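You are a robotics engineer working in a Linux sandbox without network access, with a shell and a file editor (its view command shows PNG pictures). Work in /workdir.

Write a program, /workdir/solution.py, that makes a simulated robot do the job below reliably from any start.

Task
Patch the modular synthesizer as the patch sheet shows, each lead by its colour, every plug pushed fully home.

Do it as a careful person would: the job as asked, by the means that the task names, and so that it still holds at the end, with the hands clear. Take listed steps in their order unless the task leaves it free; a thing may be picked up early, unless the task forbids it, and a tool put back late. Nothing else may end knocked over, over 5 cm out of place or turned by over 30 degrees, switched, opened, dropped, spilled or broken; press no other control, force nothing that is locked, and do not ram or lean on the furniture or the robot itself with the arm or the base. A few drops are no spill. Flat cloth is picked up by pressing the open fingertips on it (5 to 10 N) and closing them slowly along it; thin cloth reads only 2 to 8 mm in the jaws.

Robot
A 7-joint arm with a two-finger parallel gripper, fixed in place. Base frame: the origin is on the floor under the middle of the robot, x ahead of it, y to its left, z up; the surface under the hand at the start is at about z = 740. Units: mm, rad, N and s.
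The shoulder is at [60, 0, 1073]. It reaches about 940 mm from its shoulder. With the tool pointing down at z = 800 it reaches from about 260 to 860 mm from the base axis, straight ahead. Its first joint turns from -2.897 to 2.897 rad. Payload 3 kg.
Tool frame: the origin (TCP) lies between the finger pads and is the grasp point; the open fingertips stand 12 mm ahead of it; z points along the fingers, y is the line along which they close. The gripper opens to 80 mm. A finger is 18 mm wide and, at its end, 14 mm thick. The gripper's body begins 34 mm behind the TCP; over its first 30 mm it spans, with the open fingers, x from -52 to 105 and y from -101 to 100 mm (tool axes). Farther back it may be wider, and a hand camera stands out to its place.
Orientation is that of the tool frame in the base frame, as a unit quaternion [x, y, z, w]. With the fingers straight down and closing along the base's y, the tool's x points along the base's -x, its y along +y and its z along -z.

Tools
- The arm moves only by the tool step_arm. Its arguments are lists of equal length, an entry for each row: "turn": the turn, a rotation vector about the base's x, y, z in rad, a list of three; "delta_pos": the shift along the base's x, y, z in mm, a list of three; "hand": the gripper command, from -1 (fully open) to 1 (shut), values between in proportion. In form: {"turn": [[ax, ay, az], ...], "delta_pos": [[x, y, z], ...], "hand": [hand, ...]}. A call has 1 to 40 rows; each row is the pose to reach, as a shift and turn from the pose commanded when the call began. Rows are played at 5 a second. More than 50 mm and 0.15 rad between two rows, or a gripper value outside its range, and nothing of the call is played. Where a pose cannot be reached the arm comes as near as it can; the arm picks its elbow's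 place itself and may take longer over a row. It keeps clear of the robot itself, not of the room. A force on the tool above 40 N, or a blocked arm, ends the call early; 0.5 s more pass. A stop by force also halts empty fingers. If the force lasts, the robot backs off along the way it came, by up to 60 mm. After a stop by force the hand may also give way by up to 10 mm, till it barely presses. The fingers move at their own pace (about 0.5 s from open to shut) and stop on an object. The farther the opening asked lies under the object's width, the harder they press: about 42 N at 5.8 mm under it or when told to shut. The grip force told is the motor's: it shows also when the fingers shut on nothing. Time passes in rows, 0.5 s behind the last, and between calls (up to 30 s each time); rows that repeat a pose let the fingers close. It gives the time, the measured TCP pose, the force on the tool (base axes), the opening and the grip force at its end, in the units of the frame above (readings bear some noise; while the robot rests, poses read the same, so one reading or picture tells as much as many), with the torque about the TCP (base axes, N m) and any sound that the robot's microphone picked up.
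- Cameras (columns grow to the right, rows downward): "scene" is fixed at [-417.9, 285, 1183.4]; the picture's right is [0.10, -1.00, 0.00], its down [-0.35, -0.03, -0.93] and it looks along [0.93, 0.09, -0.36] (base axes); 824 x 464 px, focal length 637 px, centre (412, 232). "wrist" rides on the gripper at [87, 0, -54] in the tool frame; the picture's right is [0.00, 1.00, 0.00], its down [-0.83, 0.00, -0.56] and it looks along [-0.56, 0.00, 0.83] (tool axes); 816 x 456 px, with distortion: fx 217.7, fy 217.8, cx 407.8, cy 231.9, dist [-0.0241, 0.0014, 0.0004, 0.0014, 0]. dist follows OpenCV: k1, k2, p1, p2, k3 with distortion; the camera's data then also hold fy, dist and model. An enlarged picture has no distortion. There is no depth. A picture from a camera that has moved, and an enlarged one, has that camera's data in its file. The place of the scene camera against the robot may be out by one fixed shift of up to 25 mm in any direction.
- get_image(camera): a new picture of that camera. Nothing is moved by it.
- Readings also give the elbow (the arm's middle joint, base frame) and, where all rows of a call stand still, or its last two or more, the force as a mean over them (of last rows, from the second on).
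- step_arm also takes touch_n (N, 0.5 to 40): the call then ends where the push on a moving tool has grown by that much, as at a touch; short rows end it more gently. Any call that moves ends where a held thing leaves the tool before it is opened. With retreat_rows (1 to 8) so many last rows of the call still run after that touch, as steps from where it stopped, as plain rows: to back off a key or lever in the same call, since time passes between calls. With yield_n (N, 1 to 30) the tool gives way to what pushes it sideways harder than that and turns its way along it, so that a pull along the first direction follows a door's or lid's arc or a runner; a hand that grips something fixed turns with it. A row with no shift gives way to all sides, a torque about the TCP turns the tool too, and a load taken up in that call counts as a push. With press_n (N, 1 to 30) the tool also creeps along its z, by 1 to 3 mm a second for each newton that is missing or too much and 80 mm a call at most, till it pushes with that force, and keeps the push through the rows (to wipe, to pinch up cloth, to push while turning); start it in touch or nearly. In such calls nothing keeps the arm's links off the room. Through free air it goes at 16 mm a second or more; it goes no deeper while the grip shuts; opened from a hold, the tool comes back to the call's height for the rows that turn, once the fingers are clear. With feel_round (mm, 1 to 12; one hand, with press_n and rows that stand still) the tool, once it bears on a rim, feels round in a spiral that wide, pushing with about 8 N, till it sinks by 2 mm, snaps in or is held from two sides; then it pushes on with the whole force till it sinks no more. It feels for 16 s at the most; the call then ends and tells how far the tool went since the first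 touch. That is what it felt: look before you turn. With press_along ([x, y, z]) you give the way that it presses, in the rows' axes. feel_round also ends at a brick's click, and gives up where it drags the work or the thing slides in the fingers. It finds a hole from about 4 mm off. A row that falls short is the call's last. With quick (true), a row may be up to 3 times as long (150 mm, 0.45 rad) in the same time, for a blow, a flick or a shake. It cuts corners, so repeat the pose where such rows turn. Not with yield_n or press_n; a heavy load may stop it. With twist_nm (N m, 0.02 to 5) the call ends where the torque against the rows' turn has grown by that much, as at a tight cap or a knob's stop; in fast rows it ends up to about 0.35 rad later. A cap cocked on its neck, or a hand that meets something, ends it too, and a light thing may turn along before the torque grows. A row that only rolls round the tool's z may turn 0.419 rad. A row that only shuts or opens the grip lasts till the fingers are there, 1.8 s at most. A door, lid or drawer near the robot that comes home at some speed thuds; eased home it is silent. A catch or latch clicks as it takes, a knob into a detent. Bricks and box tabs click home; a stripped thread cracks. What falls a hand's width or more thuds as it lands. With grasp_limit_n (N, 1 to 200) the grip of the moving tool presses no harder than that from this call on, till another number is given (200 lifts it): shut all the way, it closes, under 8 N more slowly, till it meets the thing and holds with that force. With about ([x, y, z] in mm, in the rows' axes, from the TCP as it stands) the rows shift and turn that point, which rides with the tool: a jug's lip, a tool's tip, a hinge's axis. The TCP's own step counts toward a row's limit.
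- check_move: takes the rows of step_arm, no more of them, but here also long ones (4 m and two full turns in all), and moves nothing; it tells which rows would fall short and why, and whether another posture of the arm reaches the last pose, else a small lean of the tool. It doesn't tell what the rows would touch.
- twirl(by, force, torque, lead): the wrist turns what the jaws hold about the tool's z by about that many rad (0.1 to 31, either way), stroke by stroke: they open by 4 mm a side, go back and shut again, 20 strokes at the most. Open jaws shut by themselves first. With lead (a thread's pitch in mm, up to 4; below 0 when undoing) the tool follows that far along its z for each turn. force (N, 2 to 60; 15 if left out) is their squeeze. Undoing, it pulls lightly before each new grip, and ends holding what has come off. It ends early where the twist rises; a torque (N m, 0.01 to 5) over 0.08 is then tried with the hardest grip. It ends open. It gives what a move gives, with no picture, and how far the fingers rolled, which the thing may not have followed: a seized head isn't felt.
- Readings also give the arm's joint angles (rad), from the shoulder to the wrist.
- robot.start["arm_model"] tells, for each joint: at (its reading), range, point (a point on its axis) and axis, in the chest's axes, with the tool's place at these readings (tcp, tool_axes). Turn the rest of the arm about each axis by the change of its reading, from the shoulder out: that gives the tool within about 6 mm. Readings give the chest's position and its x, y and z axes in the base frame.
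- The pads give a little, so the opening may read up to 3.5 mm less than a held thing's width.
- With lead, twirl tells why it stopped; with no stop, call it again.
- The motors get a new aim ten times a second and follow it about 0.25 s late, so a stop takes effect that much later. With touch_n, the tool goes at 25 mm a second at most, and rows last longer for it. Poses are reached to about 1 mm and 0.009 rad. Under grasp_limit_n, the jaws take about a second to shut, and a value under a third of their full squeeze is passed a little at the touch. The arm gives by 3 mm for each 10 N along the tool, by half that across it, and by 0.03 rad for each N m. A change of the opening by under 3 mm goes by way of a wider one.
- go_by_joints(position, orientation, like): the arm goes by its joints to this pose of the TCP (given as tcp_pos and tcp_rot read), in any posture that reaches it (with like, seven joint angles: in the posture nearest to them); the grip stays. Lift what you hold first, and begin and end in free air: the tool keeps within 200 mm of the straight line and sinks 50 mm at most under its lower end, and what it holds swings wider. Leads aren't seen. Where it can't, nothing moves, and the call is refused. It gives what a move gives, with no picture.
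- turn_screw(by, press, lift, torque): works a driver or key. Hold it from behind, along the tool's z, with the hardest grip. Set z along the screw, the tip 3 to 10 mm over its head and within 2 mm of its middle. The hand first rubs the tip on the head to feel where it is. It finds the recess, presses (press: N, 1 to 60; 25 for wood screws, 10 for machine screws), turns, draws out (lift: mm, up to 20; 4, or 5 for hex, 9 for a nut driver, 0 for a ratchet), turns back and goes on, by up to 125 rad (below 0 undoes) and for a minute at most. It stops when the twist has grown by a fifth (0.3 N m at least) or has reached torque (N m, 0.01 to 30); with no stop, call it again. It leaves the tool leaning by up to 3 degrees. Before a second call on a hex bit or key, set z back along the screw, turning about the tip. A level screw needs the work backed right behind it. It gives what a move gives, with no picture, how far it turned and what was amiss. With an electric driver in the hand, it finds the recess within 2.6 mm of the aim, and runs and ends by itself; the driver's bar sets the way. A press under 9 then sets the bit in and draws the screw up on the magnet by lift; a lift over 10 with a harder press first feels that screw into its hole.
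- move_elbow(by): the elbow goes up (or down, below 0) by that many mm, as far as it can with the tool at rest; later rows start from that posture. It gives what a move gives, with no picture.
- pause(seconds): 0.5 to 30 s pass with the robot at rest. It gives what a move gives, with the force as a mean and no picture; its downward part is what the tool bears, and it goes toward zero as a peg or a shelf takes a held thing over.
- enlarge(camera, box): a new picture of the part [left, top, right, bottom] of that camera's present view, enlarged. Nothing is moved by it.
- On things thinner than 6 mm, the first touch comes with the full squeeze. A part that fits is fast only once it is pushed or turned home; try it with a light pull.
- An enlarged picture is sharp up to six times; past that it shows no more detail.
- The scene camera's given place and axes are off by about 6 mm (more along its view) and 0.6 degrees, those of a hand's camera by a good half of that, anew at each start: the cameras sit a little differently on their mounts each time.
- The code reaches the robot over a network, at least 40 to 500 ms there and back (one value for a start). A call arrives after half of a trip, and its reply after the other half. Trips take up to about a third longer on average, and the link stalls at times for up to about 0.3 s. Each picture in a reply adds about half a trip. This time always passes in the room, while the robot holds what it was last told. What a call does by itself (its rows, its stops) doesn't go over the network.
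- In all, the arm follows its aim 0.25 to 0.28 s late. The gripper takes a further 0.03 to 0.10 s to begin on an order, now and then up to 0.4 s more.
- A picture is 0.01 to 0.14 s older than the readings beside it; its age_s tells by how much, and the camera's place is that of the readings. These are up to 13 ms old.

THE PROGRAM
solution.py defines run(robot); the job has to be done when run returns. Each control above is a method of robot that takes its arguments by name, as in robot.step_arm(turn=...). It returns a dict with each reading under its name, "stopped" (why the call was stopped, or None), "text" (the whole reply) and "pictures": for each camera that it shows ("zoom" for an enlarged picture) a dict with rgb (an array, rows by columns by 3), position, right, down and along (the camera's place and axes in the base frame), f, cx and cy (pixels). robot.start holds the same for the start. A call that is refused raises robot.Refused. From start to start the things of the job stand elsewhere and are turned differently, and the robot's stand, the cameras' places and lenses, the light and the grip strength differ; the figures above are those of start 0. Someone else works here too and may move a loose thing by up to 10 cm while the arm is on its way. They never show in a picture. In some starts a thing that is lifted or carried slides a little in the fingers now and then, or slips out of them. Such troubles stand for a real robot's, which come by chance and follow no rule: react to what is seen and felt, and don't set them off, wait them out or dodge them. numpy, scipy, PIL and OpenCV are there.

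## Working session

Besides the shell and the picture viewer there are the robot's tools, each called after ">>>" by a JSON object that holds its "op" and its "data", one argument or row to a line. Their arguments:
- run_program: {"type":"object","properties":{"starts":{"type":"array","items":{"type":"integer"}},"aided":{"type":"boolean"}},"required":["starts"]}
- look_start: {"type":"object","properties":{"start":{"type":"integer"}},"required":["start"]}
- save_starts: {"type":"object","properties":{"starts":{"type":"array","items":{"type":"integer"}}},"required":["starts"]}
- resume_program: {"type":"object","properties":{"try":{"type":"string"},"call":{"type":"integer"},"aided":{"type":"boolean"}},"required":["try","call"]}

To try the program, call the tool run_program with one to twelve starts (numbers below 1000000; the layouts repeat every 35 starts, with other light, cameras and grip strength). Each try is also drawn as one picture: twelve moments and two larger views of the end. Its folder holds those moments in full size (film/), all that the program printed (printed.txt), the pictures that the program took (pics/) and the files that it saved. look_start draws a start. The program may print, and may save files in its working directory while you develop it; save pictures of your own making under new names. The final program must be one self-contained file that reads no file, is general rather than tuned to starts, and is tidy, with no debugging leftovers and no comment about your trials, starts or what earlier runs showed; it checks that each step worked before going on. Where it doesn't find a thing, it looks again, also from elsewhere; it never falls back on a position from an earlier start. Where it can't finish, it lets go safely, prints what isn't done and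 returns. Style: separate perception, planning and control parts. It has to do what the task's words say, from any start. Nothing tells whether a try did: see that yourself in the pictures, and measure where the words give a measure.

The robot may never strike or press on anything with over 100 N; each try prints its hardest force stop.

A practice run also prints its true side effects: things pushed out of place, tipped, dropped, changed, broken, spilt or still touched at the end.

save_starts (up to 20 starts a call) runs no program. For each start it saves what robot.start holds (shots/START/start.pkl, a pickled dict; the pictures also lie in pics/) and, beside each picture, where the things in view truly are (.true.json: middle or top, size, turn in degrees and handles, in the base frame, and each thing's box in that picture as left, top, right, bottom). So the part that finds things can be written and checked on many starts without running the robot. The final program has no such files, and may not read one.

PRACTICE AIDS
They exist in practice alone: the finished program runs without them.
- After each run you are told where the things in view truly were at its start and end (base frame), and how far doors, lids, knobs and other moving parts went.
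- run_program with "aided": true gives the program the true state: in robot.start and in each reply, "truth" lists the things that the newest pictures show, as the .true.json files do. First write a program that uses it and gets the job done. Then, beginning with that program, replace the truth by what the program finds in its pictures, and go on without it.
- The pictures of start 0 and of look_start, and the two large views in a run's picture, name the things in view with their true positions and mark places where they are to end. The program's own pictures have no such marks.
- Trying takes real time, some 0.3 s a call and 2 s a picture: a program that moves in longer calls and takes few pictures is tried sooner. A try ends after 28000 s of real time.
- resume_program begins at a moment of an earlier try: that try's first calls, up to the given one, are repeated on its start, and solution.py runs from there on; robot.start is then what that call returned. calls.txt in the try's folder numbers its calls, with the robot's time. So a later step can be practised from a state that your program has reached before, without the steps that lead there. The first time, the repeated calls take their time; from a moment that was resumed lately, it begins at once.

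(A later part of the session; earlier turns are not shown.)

View /workdir/v/lay.png

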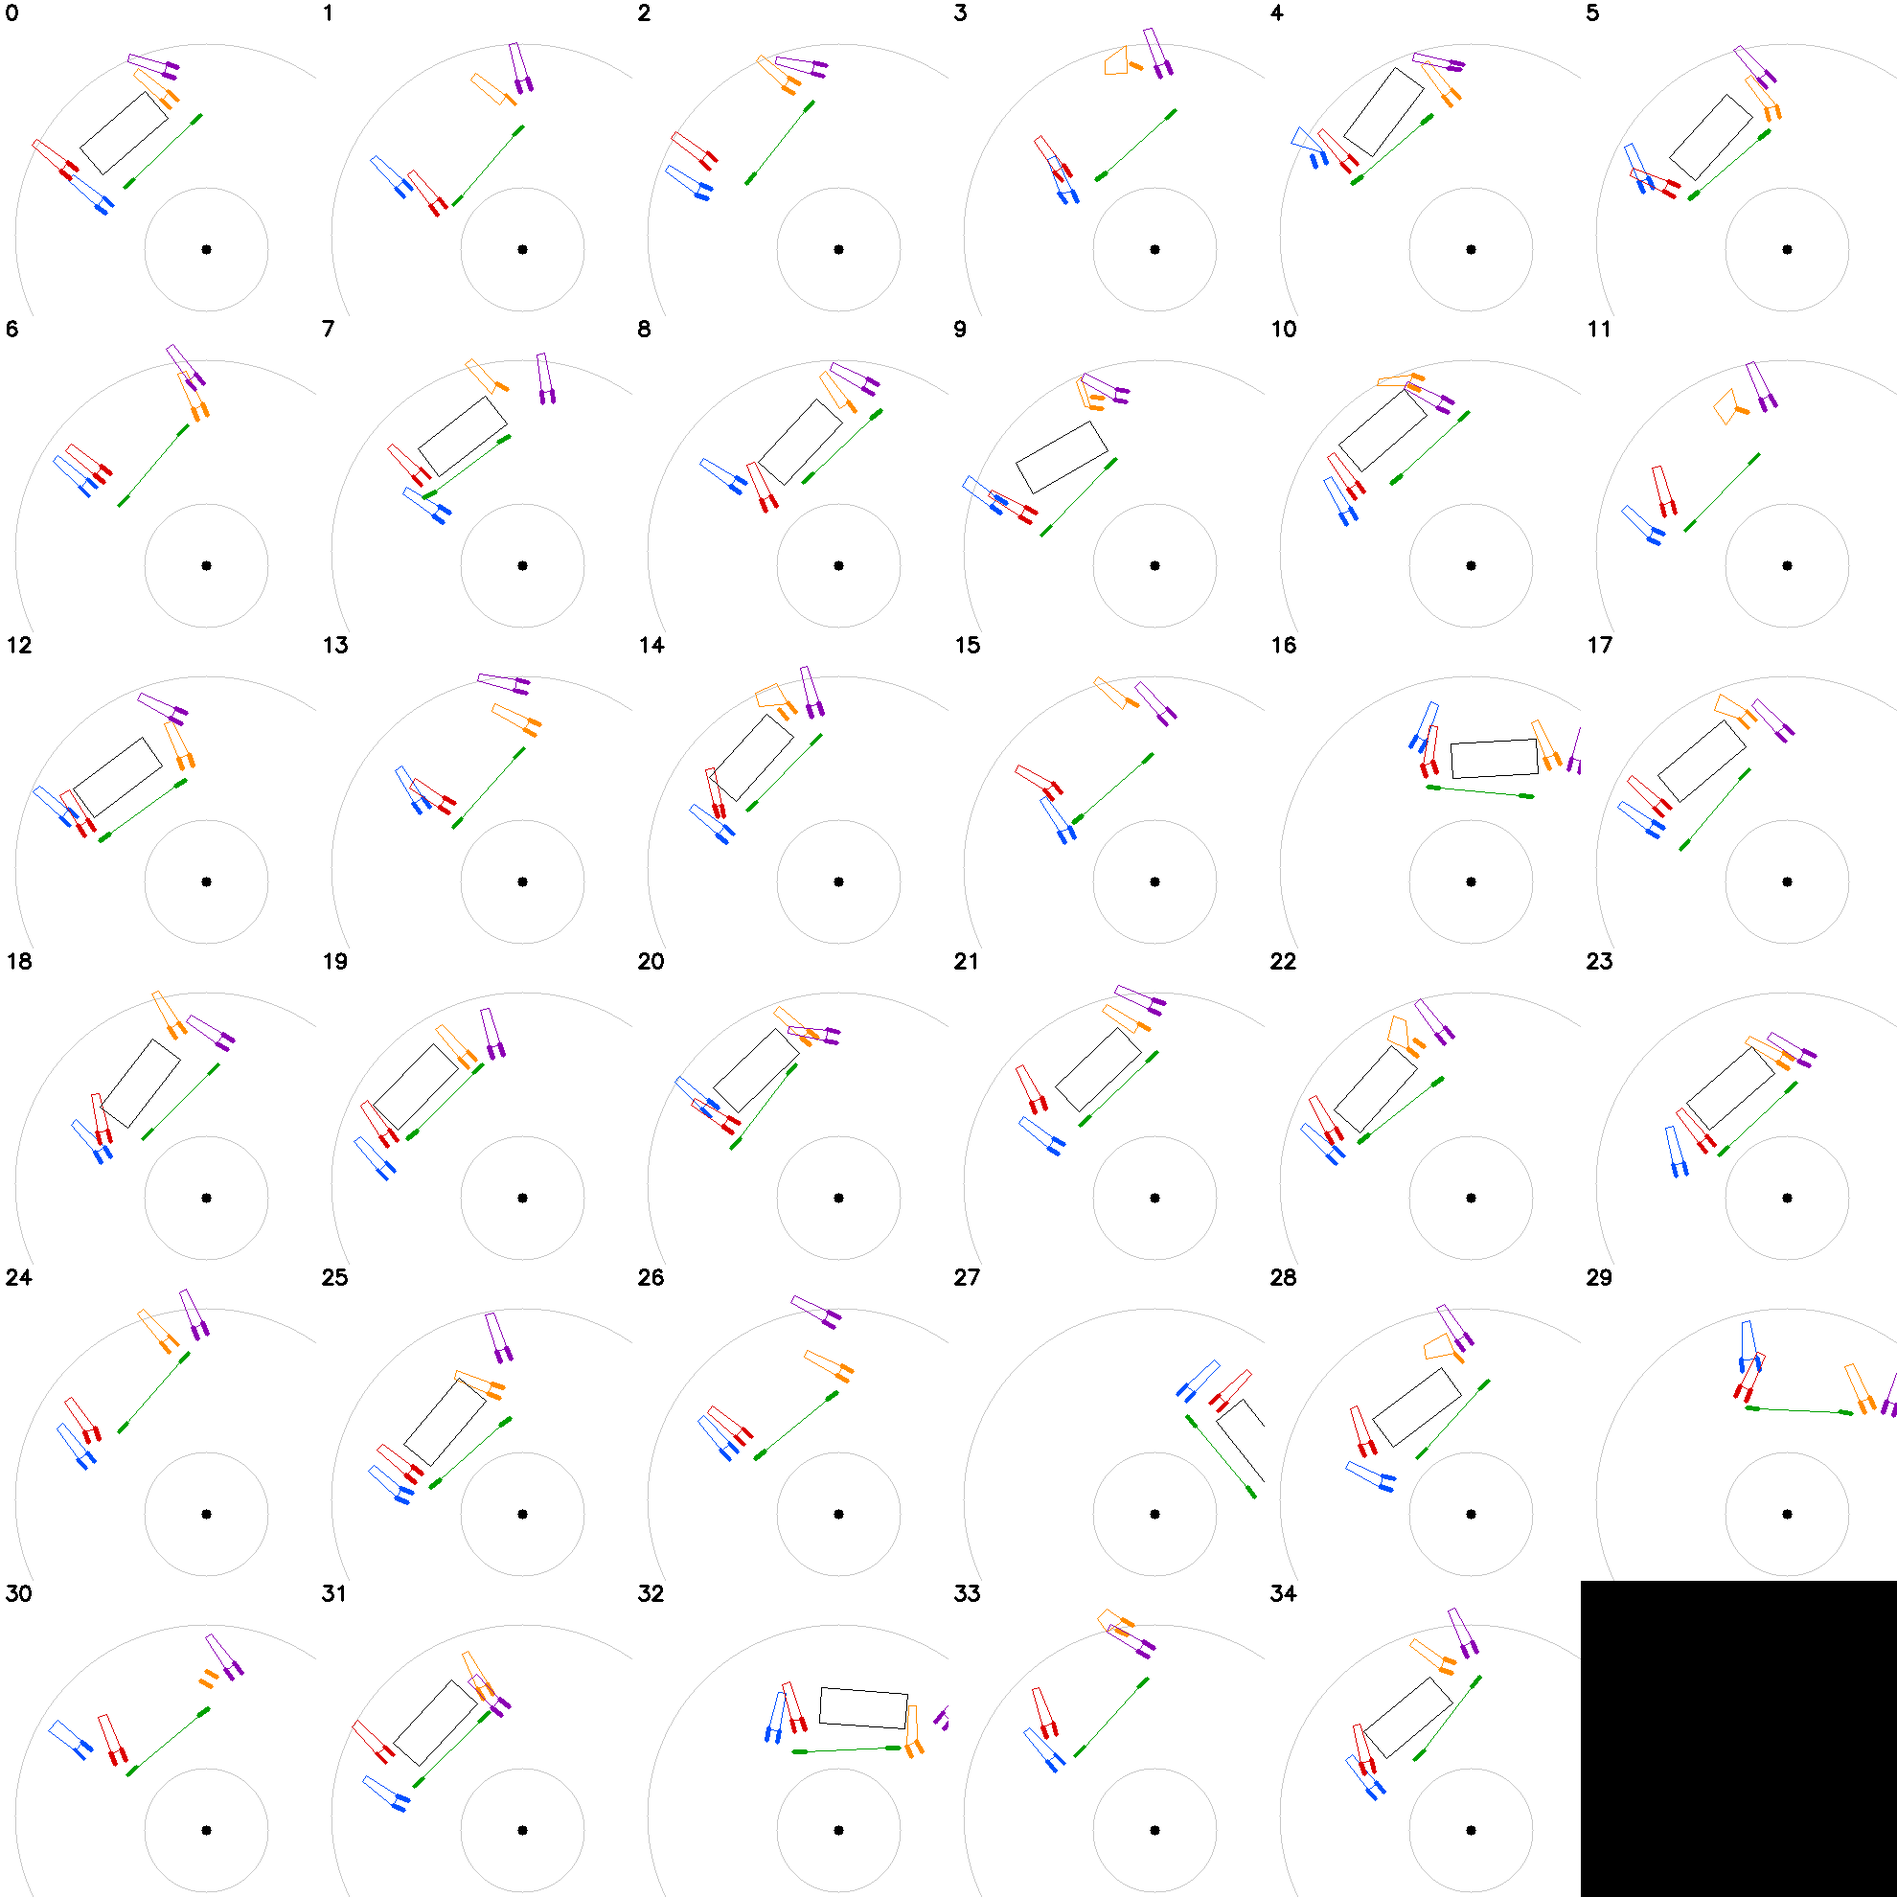

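```bash
cd /workdir; python3 -c "
import cv2,numpy as np
ims=[cv2.resize(cv2.imread(f'shots/{i}/pics/000_scene.png'),(618,348),interpolation=cv2.INTER_AREA) for i in range(18,35)]
ims.append(ims[0]*0)
cv2.imwrite(f'v/sc3.png',np.vstack([np.hstack(ims[k:k+3]) for k in range(0,18,3)]))
"
```

```text
(no output)
```

View /workdir/v/sc3.png

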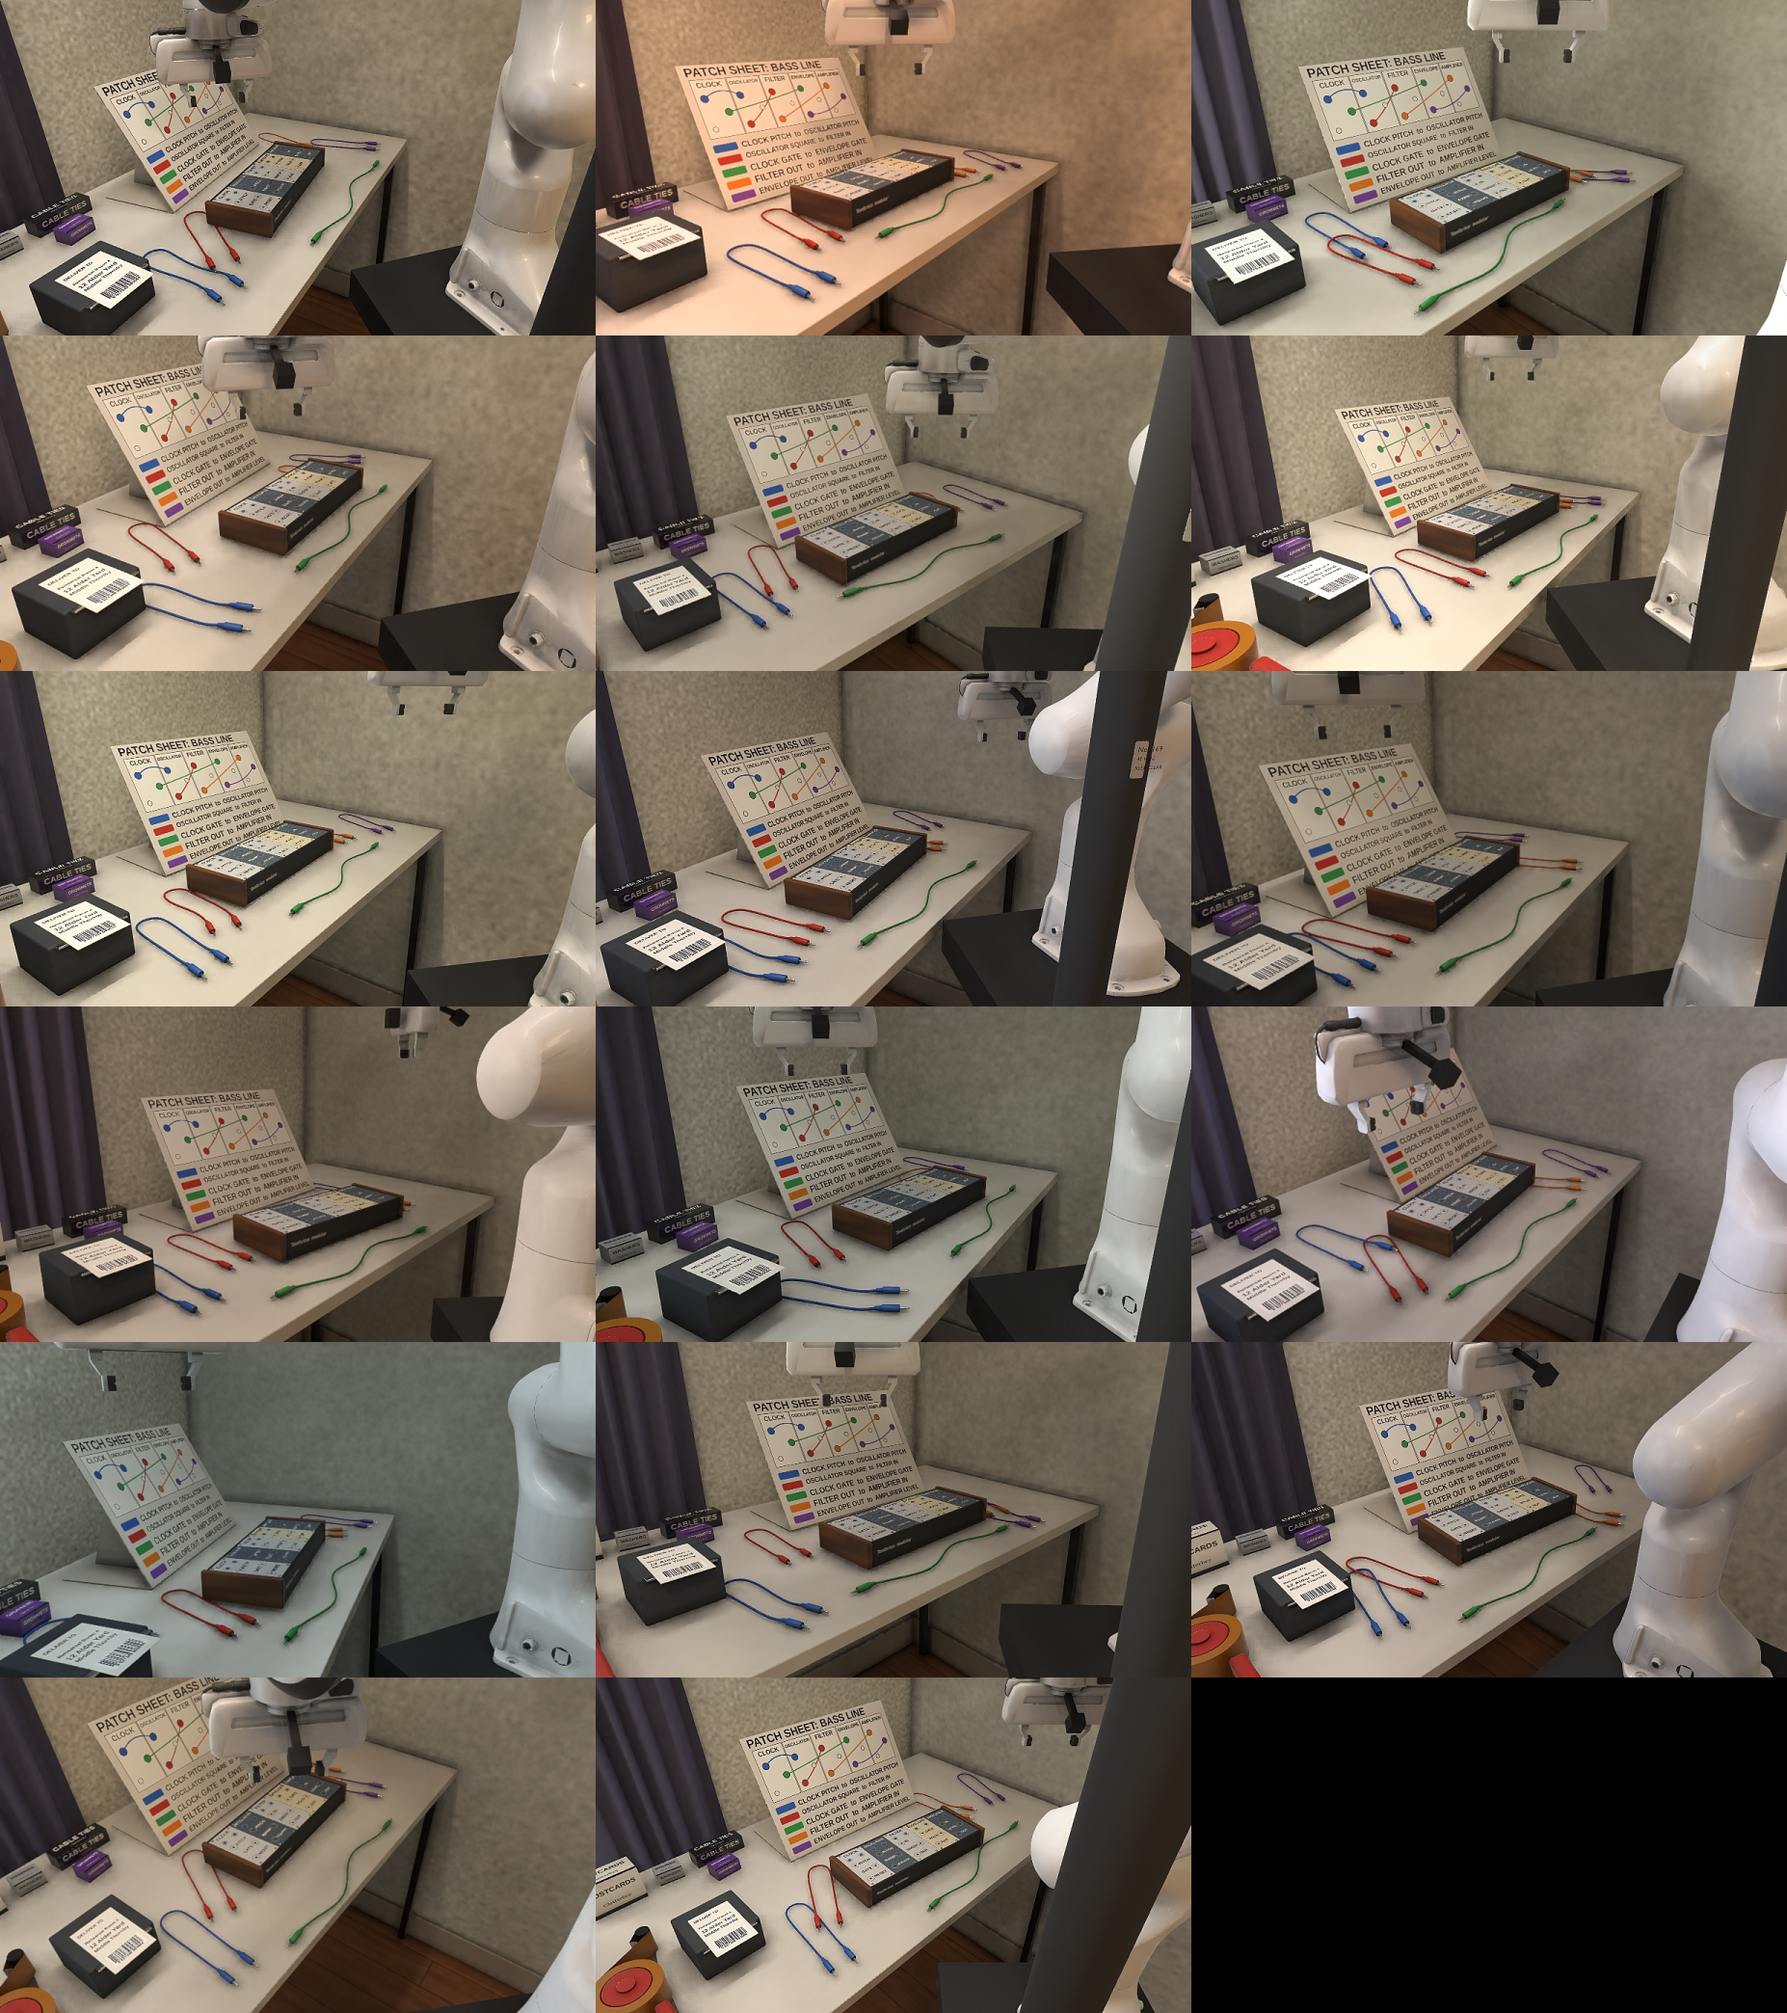

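```bash
cd /workdir; mkdir -p dev; cat > dev/base.py <<'E'
import numpy as np, cv2, time, pickle
from scipy.spatial.transform import Rotation as Rot
def unit(v):
    v=np.asarray(v,float); return v/np.linalg.norm(v)
def frame(z,x):
    z=unit(z); x=np.asarray(x,float); x=unit(x-z*(x@z)); return np.column_stack([x,np.cross(z,x),z])
class A:
    def __init__(s,robot):
        s.r=robot; s.take(robot.start); s.hand=-1. if robot.start['finger_gap']>70 else (1. if robot.start['finger_force']>3 else 1-robot.start['finger_gap']/40)
    def take(s,o):
        s.o=o; s.p=np.array(o['tcp_pos'],float); s.R=Rot.from_quat(o['tcp_rot']).as_matrix(); return o
    def rows(s,p,R,step=40,ang=0.13):
        d=np.asarray(p,float)-s.p; w=Rot.from_matrix(R@s.R.T).as_rotvec()
        n=int(max(1,np.ceil(np.linalg.norm(d)/step),np.ceil(np.linalg.norm(w)/ang)))
        return [list(map(float,d*(i+1)/n)) for i in range(n)],[list(map(float,w*(i+1)/n)) for i in range(n)]
    def go(s,p,R=None,hand=None,step=40,ang=0.13,hold=1,**k):
        if R is None: R=s.R
        if hand is not None: s.hand=hand
        d,w=s.rows(p,R,step,ang)
        d+=[d[-1]]*hold; w+=[w[-1]]*hold
        t=time.time()
        o=s.take(s.r.step_arm(turn=w[:40],delta_pos=d[:40],hand=[s.hand]*len(d[:40]),**k))
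        print('go',np.round(p,1),'->',s.p,'angerr %.3f'%np.linalg.norm(Rot.from_matrix(R@s.R.T).as_rotvec()),'F',o['contact_force'],'gap',o['finger_gap'],o['finger_force'],o['stopped'],'t',o['time'],'real %.1f'%(time.time()-t),list(o.get('pictures',{})))
        return o
def proj(pic,P):
    d=np.asarray(P,float)-pic['position']
    x=d@pic['right']/(d@pic['along']); y=d@pic['down']/(d@pic['along'])
    if 'dist' in pic:
        k1,k2,p1,p2,k3=pic['dist']; r=x*x+y*y; g=1+k1*r+k2*r*r
        x,y=x*g+2*p1*x*y+p2*(r+2*x*x),y*g+p1*(r+2*y*y)+2*p2*x*y
    return np.stack([pic['cx']+pic['f']*x,pic['cy']+pic.get('fy',pic['f'])*y],-1)
E
cat > dev/e1.py <<'E'
def run(robot):
    a=A(robot)
    print([m for m in dir(robot) if not m.startswith('_')])
    c=np.array([484,342,796.]); u=np.array([np.cos(np.radians(-49)),np.sin(np.radians(-49)),0]); v=np.array([-u[1],u[0],0]); Z=np.array([0,0,1.])
    R=frame(-Z,-v)
    o=a.go(c+Z*170-v*30,R)
    print(o['text'])
    o=robot.get_image(camera='wrist'); print(o['text'], o.keys())
    pic=o['pictures']['wrist']
    q=proj(pic,c)
    t=time.time()
    o=robot.enlarge(camera='wrist',box=[int(q[0]-190),int(q[1]-100),int(q[0]+190),int(q[1]+100)]); print(o['text'],time.time()-t); print({k:(v.shape if k=='rgb' else v) for k,v in o['pictures']['zoom'].items()})
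    o=robot.enlarge(camera='wrist',box=[int(q[0]-60),int(q[1]-60),int(q[0]+60),int(q[1]+60)]); print({k:(v.shape if k=='rgb' else v) for k,v in o['pictures']['zoom'].items()})
    # side view of hand
    sc=robot.start['pictures']['scene']
    P=np.array([300,330,900.])
    al=unit(P-sc['position']); al[2]=0
    R=frame(-Z,np.cross(al,Z))
    a.go(P+Z*60,R); a.go(P,R,hand=0.7,hold=3)
    q=proj(sc,P+Z*70)
    o=robot.enlarge(camera='scene',box=[int(q[0]-130),int(q[1]-100),int(q[0]+130),int(q[1]+100)]); print({k:(v.shape if k=='rgb' else v) for k,v in o['pictures']['zoom'].items()})
    R=frame(-Z,-al)
    a.go(P,R)
    o=robot.enlarge(camera='scene',box=[int(q[0]-130),int(q[1]-100),int(q[0]+130),int(q[1]+100)])
    P=np.array([181,422,745.])
    a.go(P+Z*70,R,hand=-1)
    pic=robot.get_image(camera='wrist')['pictures']['wrist']
    q=proj(pic,P)
    o=robot.enlarge(camera='wrist',box=[int(q[0]-90),int(q[1]-70),int(q[0]+90),int(q[1]+70)])
E
cat dev/base.py dev/e1.py > solution.py
```

```text
(no output)
```

>>> {"op": "run_program", "data": {
  "starts": [0],
  "aided": true
}}

```text
start 0: the program ran to its end; ended at 14 s after 12 calls; force stops 0; side effects: none; picture: runs/004_start0/film.png
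truly, at the start (base frame, mm): blue patch lead middle [252.0, 509.0, 742.0]; blue patch plug middle [164.0, 437.0, 745.0], turned -39.0 degrees; blue patch plug middle [199.0, 408.0, 745.0], turned -39.0 degrees; red patch lead middle [399.0, 659.0, 742.0]; red patch plug middle [311.0, 587.0, 746.0], turned -39.0 degrees; red patch plug middle [347.0, 558.0, 745.0], turned -39.0 degrees; green patch lead middle [408.0, 180.0, 742.0]; green patch plug middle [274.0, 320.0, 745.0], turned -139.0 degrees; green patch plug middle [542.0, 41.0, 745.0], turned -139.0 degrees; orange patch lead middle [694.0, 238.0, 742.0]; orange patch plug middle [605.0, 168.0, 745.0], turned -41.0 degrees; orange patch plug middle [640.0, 138.0, 745.0], turned -41.0 degrees; purple patch lead middle [777.0, 253.0, 742.0]; purple patch plug middle [722.0, 154.0, 745.0], turned -17.0 degrees; purple patch plug middle [766.0, 140.0, 745.0], turned -17.0 degrees; modular synthesizer middle [484.0, 342.0, 768.0], turned -49.0 degrees
truly, at the end (base frame, mm): blue patch lead middle [252.0, 509.0, 742.0]; blue patch plug middle [164.0, 437.0, 745.0], turned -39.0 degrees; blue patch plug middle [199.0, 408.0, 745.0], turned -39.0 degrees; red patch lead middle [399.0, 659.0, 742.0]; red patch plug middle [311.0, 587.0, 746.0], turned -39.0 degrees; red patch plug middle [347.0, 558.0, 745.0], turned -39.0 degrees; green patch lead middle [408.0, 180.0, 742.0]; green patch plug middle [274.0, 320.0, 745.0], turned -139.0 degrees; green patch plug middle [542.0, 41.0, 745.0], turned -139.0 degrees; orange patch plug middle [640.0, 138.0, 745.0], turned -41.0 degrees; purple patch lead middle [777.0, 253.0, 742.0]; purple patch plug middle [722.0, 154.0, 745.0], turned -17.0 degrees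; purple patch plug middle [766.0, 140.0, 745.0], turned -17.0 degrees; address label middle [178.0, 670.0, 815.0], turned -45.0 degrees; label feeder middle [197.0, 689.0, 777.0], turned -45.0 degrees; modular synthesizer middle [484.0, 342.0, 768.0], turned -49.0 degrees
['Refused', 'start']
go [461.4 322.3 966. ] -> [461.3 322.4 967. ] angerr 0.003 F [0.6, 0.3, -0.7] gap 80.0 0.2 None t 2.1 real 1.7 []
time: 2.1
tcp_pos: [461.3, 322.4, 967.0]
tcp_rot: [-0.35, 0.937, 0.001, -0.001]
contact_force: [0.6, 0.3, -0.7]
moment: [-0.01, 0.0, 0.01]
finger_gap: 80.0
finger_force: 0.2
joint angles: [0.527, 0.042, 0.15, 2.309, -0.005, 0.792, -0.037]
elbow: [136.5, 60.3, 1382.5]
joints allow a turn about the tool's z of: [2.094, -3.491]
chest position: [0.1, -0.2, 1073.0]
chest axes: [[1.0, 0.0, 0.0], [0.0, 1.0, 0.0], [0.0, 0.0, 1.0]]
taken dict_keys(['stopped', 'text', 'taken', 'truth', 'pictures'])
2.09 times; it has an f, cx and cy of its own 1.740319013595581
{'position': array([ 396.6,  266.2, 1020.9]), 'right': array([-0.6545,  0.7561,  0.0034]), 'down': array([0.6263, 0.5395, 0.5626]), 'along': array([ 0.4235,  0.3704, -0.8267]), 'f': 454.9, 'cx': 411.6, 'cy': 284.8, 'age_s': 0.102, 'rgb': (453, 816, 3)}
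{'position': array([ 396.5,  266.2, 1020.9]), 'right': array([-0.6545,  0.7561,  0.0034]), 'down': array([0.6263, 0.5396, 0.5626]), 'along': array([ 0.4235,  0.3704, -0.8267]), 'f': 817.0, 'cx': 411.5, 'cy': 328.1, 'age_s': 0.099, 'rgb': (453, 816, 3)}
go [300. 330. 960.] -> [299.4 328.2 959.5] angerr 0.008 F [0.3, 0.2, 0.5] gap 80.0 0.0 None t 5.6 real 1.7 []
go [300. 330. 900.] -> [300.8 331.1 900.2] angerr 0.006 F [0.4, 0.4, -0.5] gap 12.4 0.0 None t 7.3 real 1.9 []
{'position': array([-417.9,  285. , 1183.4]), 'right': array([ 0.0952, -0.9955,  0.    ]), 'down': array([-0.3539, -0.0338, -0.9347]), 'along': array([ 0.9304,  0.089 , -0.3555]), 'f': 1478.8, 'cx': 365.6, 'cy': 343.4, 'age_s': 0.114, 'rgb': (464, 824, 3)}
go [300. 330. 900.] -> [299.9 330.8 899.7] angerr 0.002 F [-0.5, -0.1, -0.5] gap 12.4 0.0 None t 11.2 real 2.5 []
go [181. 422. 815.] -> [179.6 420.6 816. ] angerr 0.002 F [-0.3, 0.2, 0.4] gap 79.6 0.0 None t 13.4 real 1.7 []
```

```bash
cd /workdir; ls runs/004_start0 runs/004_start0/pics runs/004_start0/film; cat runs/004_start0/calls.txt; cat > v/mont.py <<'E'
import sys,cv2,numpy as np,os
out=sys.argv[1]; nc=int(sys.argv[2]); sc=float(sys.argv[3]); fs=sys.argv[4:]
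ims=[]
for f in fs:
    im=cv2.imread(f); im=cv2.resize(im,None,fx=sc,fy=sc,interpolation=cv2.INTER_AREA if sc<1 else cv2.INTER_CUBIC)
    cv2.putText(im,os.path.basename(f)[:-4],(4,14),0,0.5,(0,255,255),1); ims.append(im)
h=max(i.shape[0] for i in ims); w=max(i.shape[1] for i in ims)
ims=[cv2.copyMakeBorder(i,0,h-i.shape[0],0,w-i.shape[1],0) for i in ims]
while len(ims)%nc: ims.append(ims[0]*0)
cv2.imwrite(out,np.vstack([np.hstack(ims[k:k+nc]) for k in range(0,len(ims),nc)]))
E
python3 v/mont.py v/m.png 2 1 $(ls runs/004_start0/pics/*.png | grep -v 000_)
```

```text
runs/004_start0:
calls.txt
film
film.png
pics
printed.txt
solution.py

runs/004_start0/film:
00_0s.png
01_0s.png
02_6s.png
03_6s.png
04_6s.png
05_6s.png
06_11s.png
07_11s.png
08_11s.png
09_11s.png
10_14s.png
11_14s.png

runs/004_start0/pics:
000_scene.json
000_scene.png
000_wrist.json
000_wrist.png
002_wrist.json
002_wrist.png
003_zoom.json
003_zoom.png
004_zoom.json
004_zoom.png
008_zoom.json
008_zoom.png
011_zoom.json
011_zoom.png
013_wrist.json
013_wrist.png
014_zoom.json
014_zoom.png
1 2.1 s step_arm
2 2.3 s get_image
3 2.6 s enlarge
4 2.9 s enlarge
5 5.6 s step_arm
6 7.3 s step_arm
7 7.5 s enlarge
8 11.2 s step_arm
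9 11.4 s enlarge
10 13.4 s step_arm
11 13.7 s get_image
12 14.0 s enlarge
```

View /workdir/v/m.png

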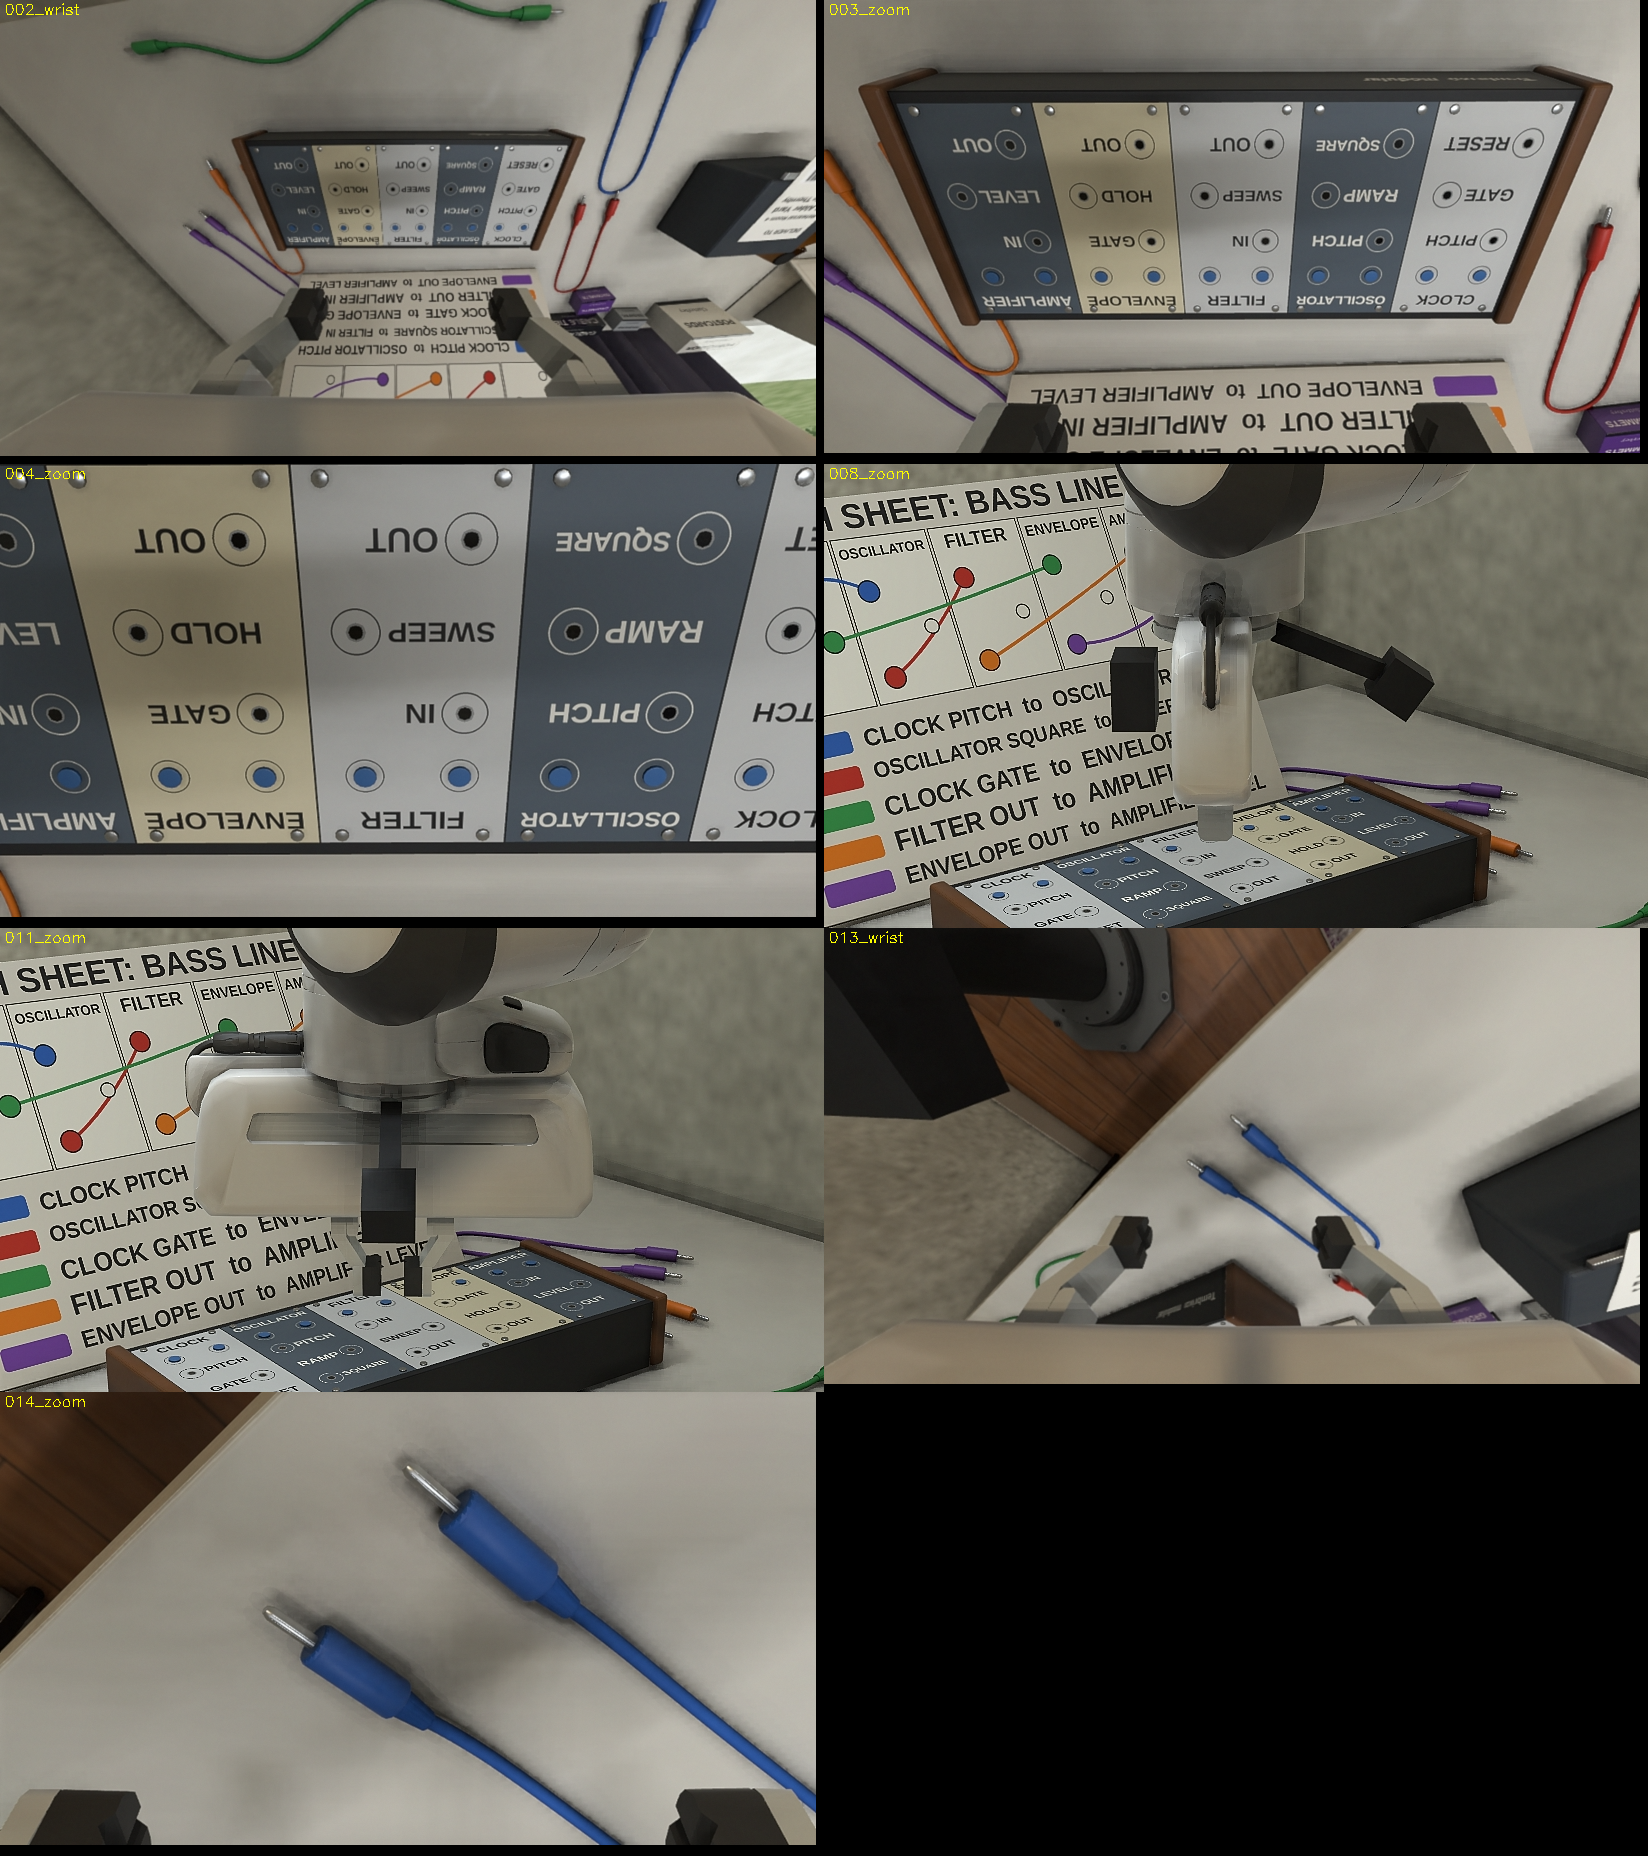

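```bash
cd /workdir; cat > dev/util.py <<'E'
import json,cv2,numpy as np,sys
sys.path.insert(0,'/workdir/dev')
from base import *
def load(p):
    p=p[:-4] if p.endswith('.png') else p
    d=json.load(open(p+'.json')); d={k:(np.array(v) if isinstance(v,list) else v) for k,v in d.items()}
    d['rgb']=cv2.imread(p+'.png')[:,:,::-1].copy(); return d
def rect(pic,o,u,v,W,H,s):
    xs=(np.arange(int(W*s))+.5)/s-W/2; ys=H/2-(np.arange(int(H*s))+.5)/s
    P=o+xs[None,:,None]*u+ys[:,None,None]*v
    q=proj(pic,P).astype(np.float32)
    return cv2.remap(pic['rgb'],q[...,0]-.5,q[...,1]-.5,cv2.INTER_CUBIC)
def grid(im,W,H,s,d=10):
    im=im.copy()
    for x in range(-int(W/2)//d*d,int(W/2)+1,d):
        X=int((x+W/2)*s); cv2.line(im,(X,0),(X,6),(255,255,0),1)
        if x%(2*d)==0: cv2.putText(im,str(x),(X-10,18),0,.35,(255,255,0),1)
    for y in range(-int(H/2)//d*d,int(H/2)+1,d):
        Y=int((H/2-y)*s); cv2.line(im,(0,Y),(6,Y),(255,255,0),1); cv2.putText(im,str(y),(8,Y+4),0,.35,(255,255,0),1)
    return im
def save(f,im): cv2.imwrite(f,im[:,:,::-1])
E
python3 - <<'E'
import sys; sys.path.insert(0,'dev')
from util import *
c=np.array([484,342,795.]); u=np.array([np.cos(np.radians(-49)),np.sin(np.radians(-49)),0]); v=np.array([-u[1],u[0],0]); Z=np.array([0,0,1.])
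a=grid(rect(load('runs/004_start0/pics/003_zoom'),c,u,v,400,170,4),400,170,4)
sc=load('runs/004_start0/pics/008_zoom')
P=np.array([300.8,331.1,900.2]); al=unit((P-sc['position'])*[1,1,0]); x=np.cross(al,Z)
b=grid(rect(sc,P+Z*70,x,Z,266.7,200,3),266.7,200,3)
sc=load('runs/004_start0/pics/011_zoom')
b2=grid(rect(sc,P+Z*70,x,Z,266.7,200,3),266.7,200,3)
save('v/m.png',np.vstack([a,np.hstack([b,b2])]))
E
```

```text
(no output)
```

View /workdir/v/m.png

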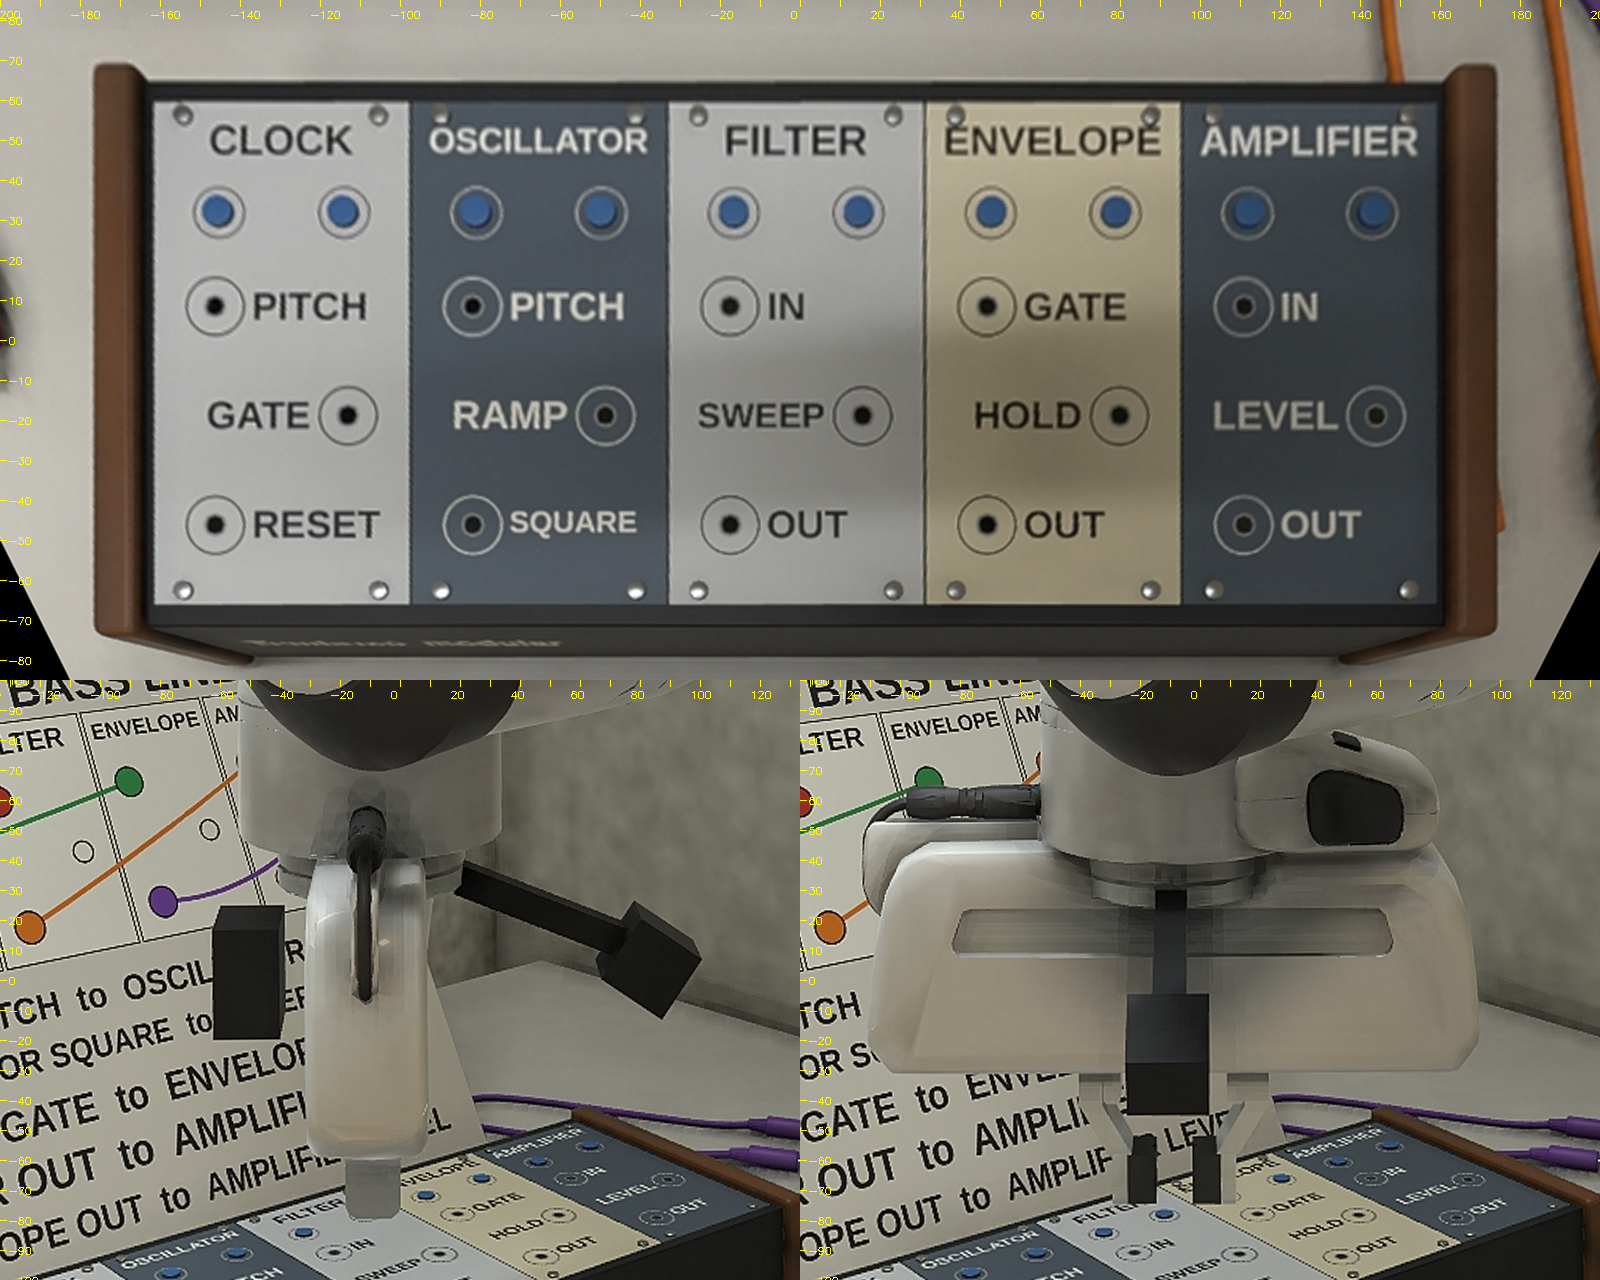

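```bash
cd /workdir; cat >> dev/base.py <<'E'
Z=np.array([0,0,1.])
def zoom(robot,cam,pic,P,w,h=None):
    q=proj(pic,P); h=h or w*0.56
    return robot.enlarge(camera=cam,box=[int(q[0]-w/2),int(q[1]-h/2),int(q[0]+w/2),int(q[1]+h/2)])
def path(a,poses,hand=None,**k):
    if hand is not None: a.hand=hand
    d=[list(map(float,p-a.p)) for p,R in poses]; w=[list(map(float,Rot.from_matrix(R@a.R.T).as_rotvec())) for p,R in poses]
    o=a.take(a.r.step_arm(turn=w,delta_pos=d,hand=[a.hand]*len(d),**k))
    print('path',np.round(poses[-1][0],1),'->',a.p,'F',o['contact_force'],'M',o['moment'],'gap',o['finger_gap'],o['finger_force'],o['stopped'],'t',o['time'],o.get('sound',''))
    return o
def truth(o,name):
    for t in o['truth'] if isinstance(o['truth'],list) else o['truth']['things']:
        if name in t['name']: print('   ',{k:v for k,v in t.items() if k not in('box','size')})
E
cat > dev/e2.py <<'E'
def run(robot):
    a=A(robot); sc=robot.start['pictures']['scene']
    c=np.array([484,342,796.]); u=np.array([np.cos(np.radians(-49)),np.sin(np.radians(-49)),0]); v=np.array([-u[1],u[0],0])
    d=np.array([-0.629,-0.777,0]); ctr=np.array([199,408,745.5]); tip=ctr+25*d
    R=frame(-Z,d)
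    g=tip-d*40+Z*7.5
    a.go(g+Z*150,R,hand=0.4); a.go(g+Z*15,R); a.go(g+Z*8,R); a.go(g-Z*6,R,touch_n=2.5,step=3)
    z0=a.p[2]
    a.go(np.array([g[0],g[1],z0+1.5]),R)
    a.go(a.p,R,hand=1,hold=6,grasp_limit_n=6)
    def look():
        o=zoom(robot,'scene',sc,a.p,170); truth(o,'blue patch plug'); truth(o,'synth')
        robot.enlarge(camera='wrist',box=[318,190,498,350])
    look()
    a.go(a.p+Z*70,R,step=20); look()
    W=c-179*u-45*v; W[2]=786
    R=frame(-Z,u)
    # tip in tool frame (40,0,7.5)
    tt=np.array([40,0,7.5]); 
    tilt=Rot.from_rotvec(v*np.radians(12)).as_matrix(); R=tilt@R
    a.go(W-R@tt-u*25+Z*30,R,step=20); a.go(W-R@tt-u*8,R,step=20); 
    o=robot.get_image(camera='scene')
    a.go(a.p+u*16,R,step=1.5,touch_n=1.5); look()
    T=a.p+R@tt; piv=np.array([3,0,7.5]); L=37
    for lo,hi in((12,35),(35,60),(60,78)):
        poses=[]
        for ph in np.linspace(lo,hi,8)[1:]:
            r=L-3*min(1,(ph-12)/40); f=np.radians(ph)
            Rk=Rot.from_rotvec(v*np.radians(12-(ph-12)/66*17)).as_matrix()@frame(-Z,u)
            poses.append((T-u*r*np.cos(f)+Z*r*np.sin(f)-Rk@piv,Rk))
        path(a,poses+poses[-1:]*2); look()
    a.go(a.p-u*10,None,grasp_limit_n=200); a.go(a.p+Z*50,None); look()
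    robot.get_image(camera='scene')
E
cat dev/base.py dev/e2.py > solution.py
```

```text
(no output)
```

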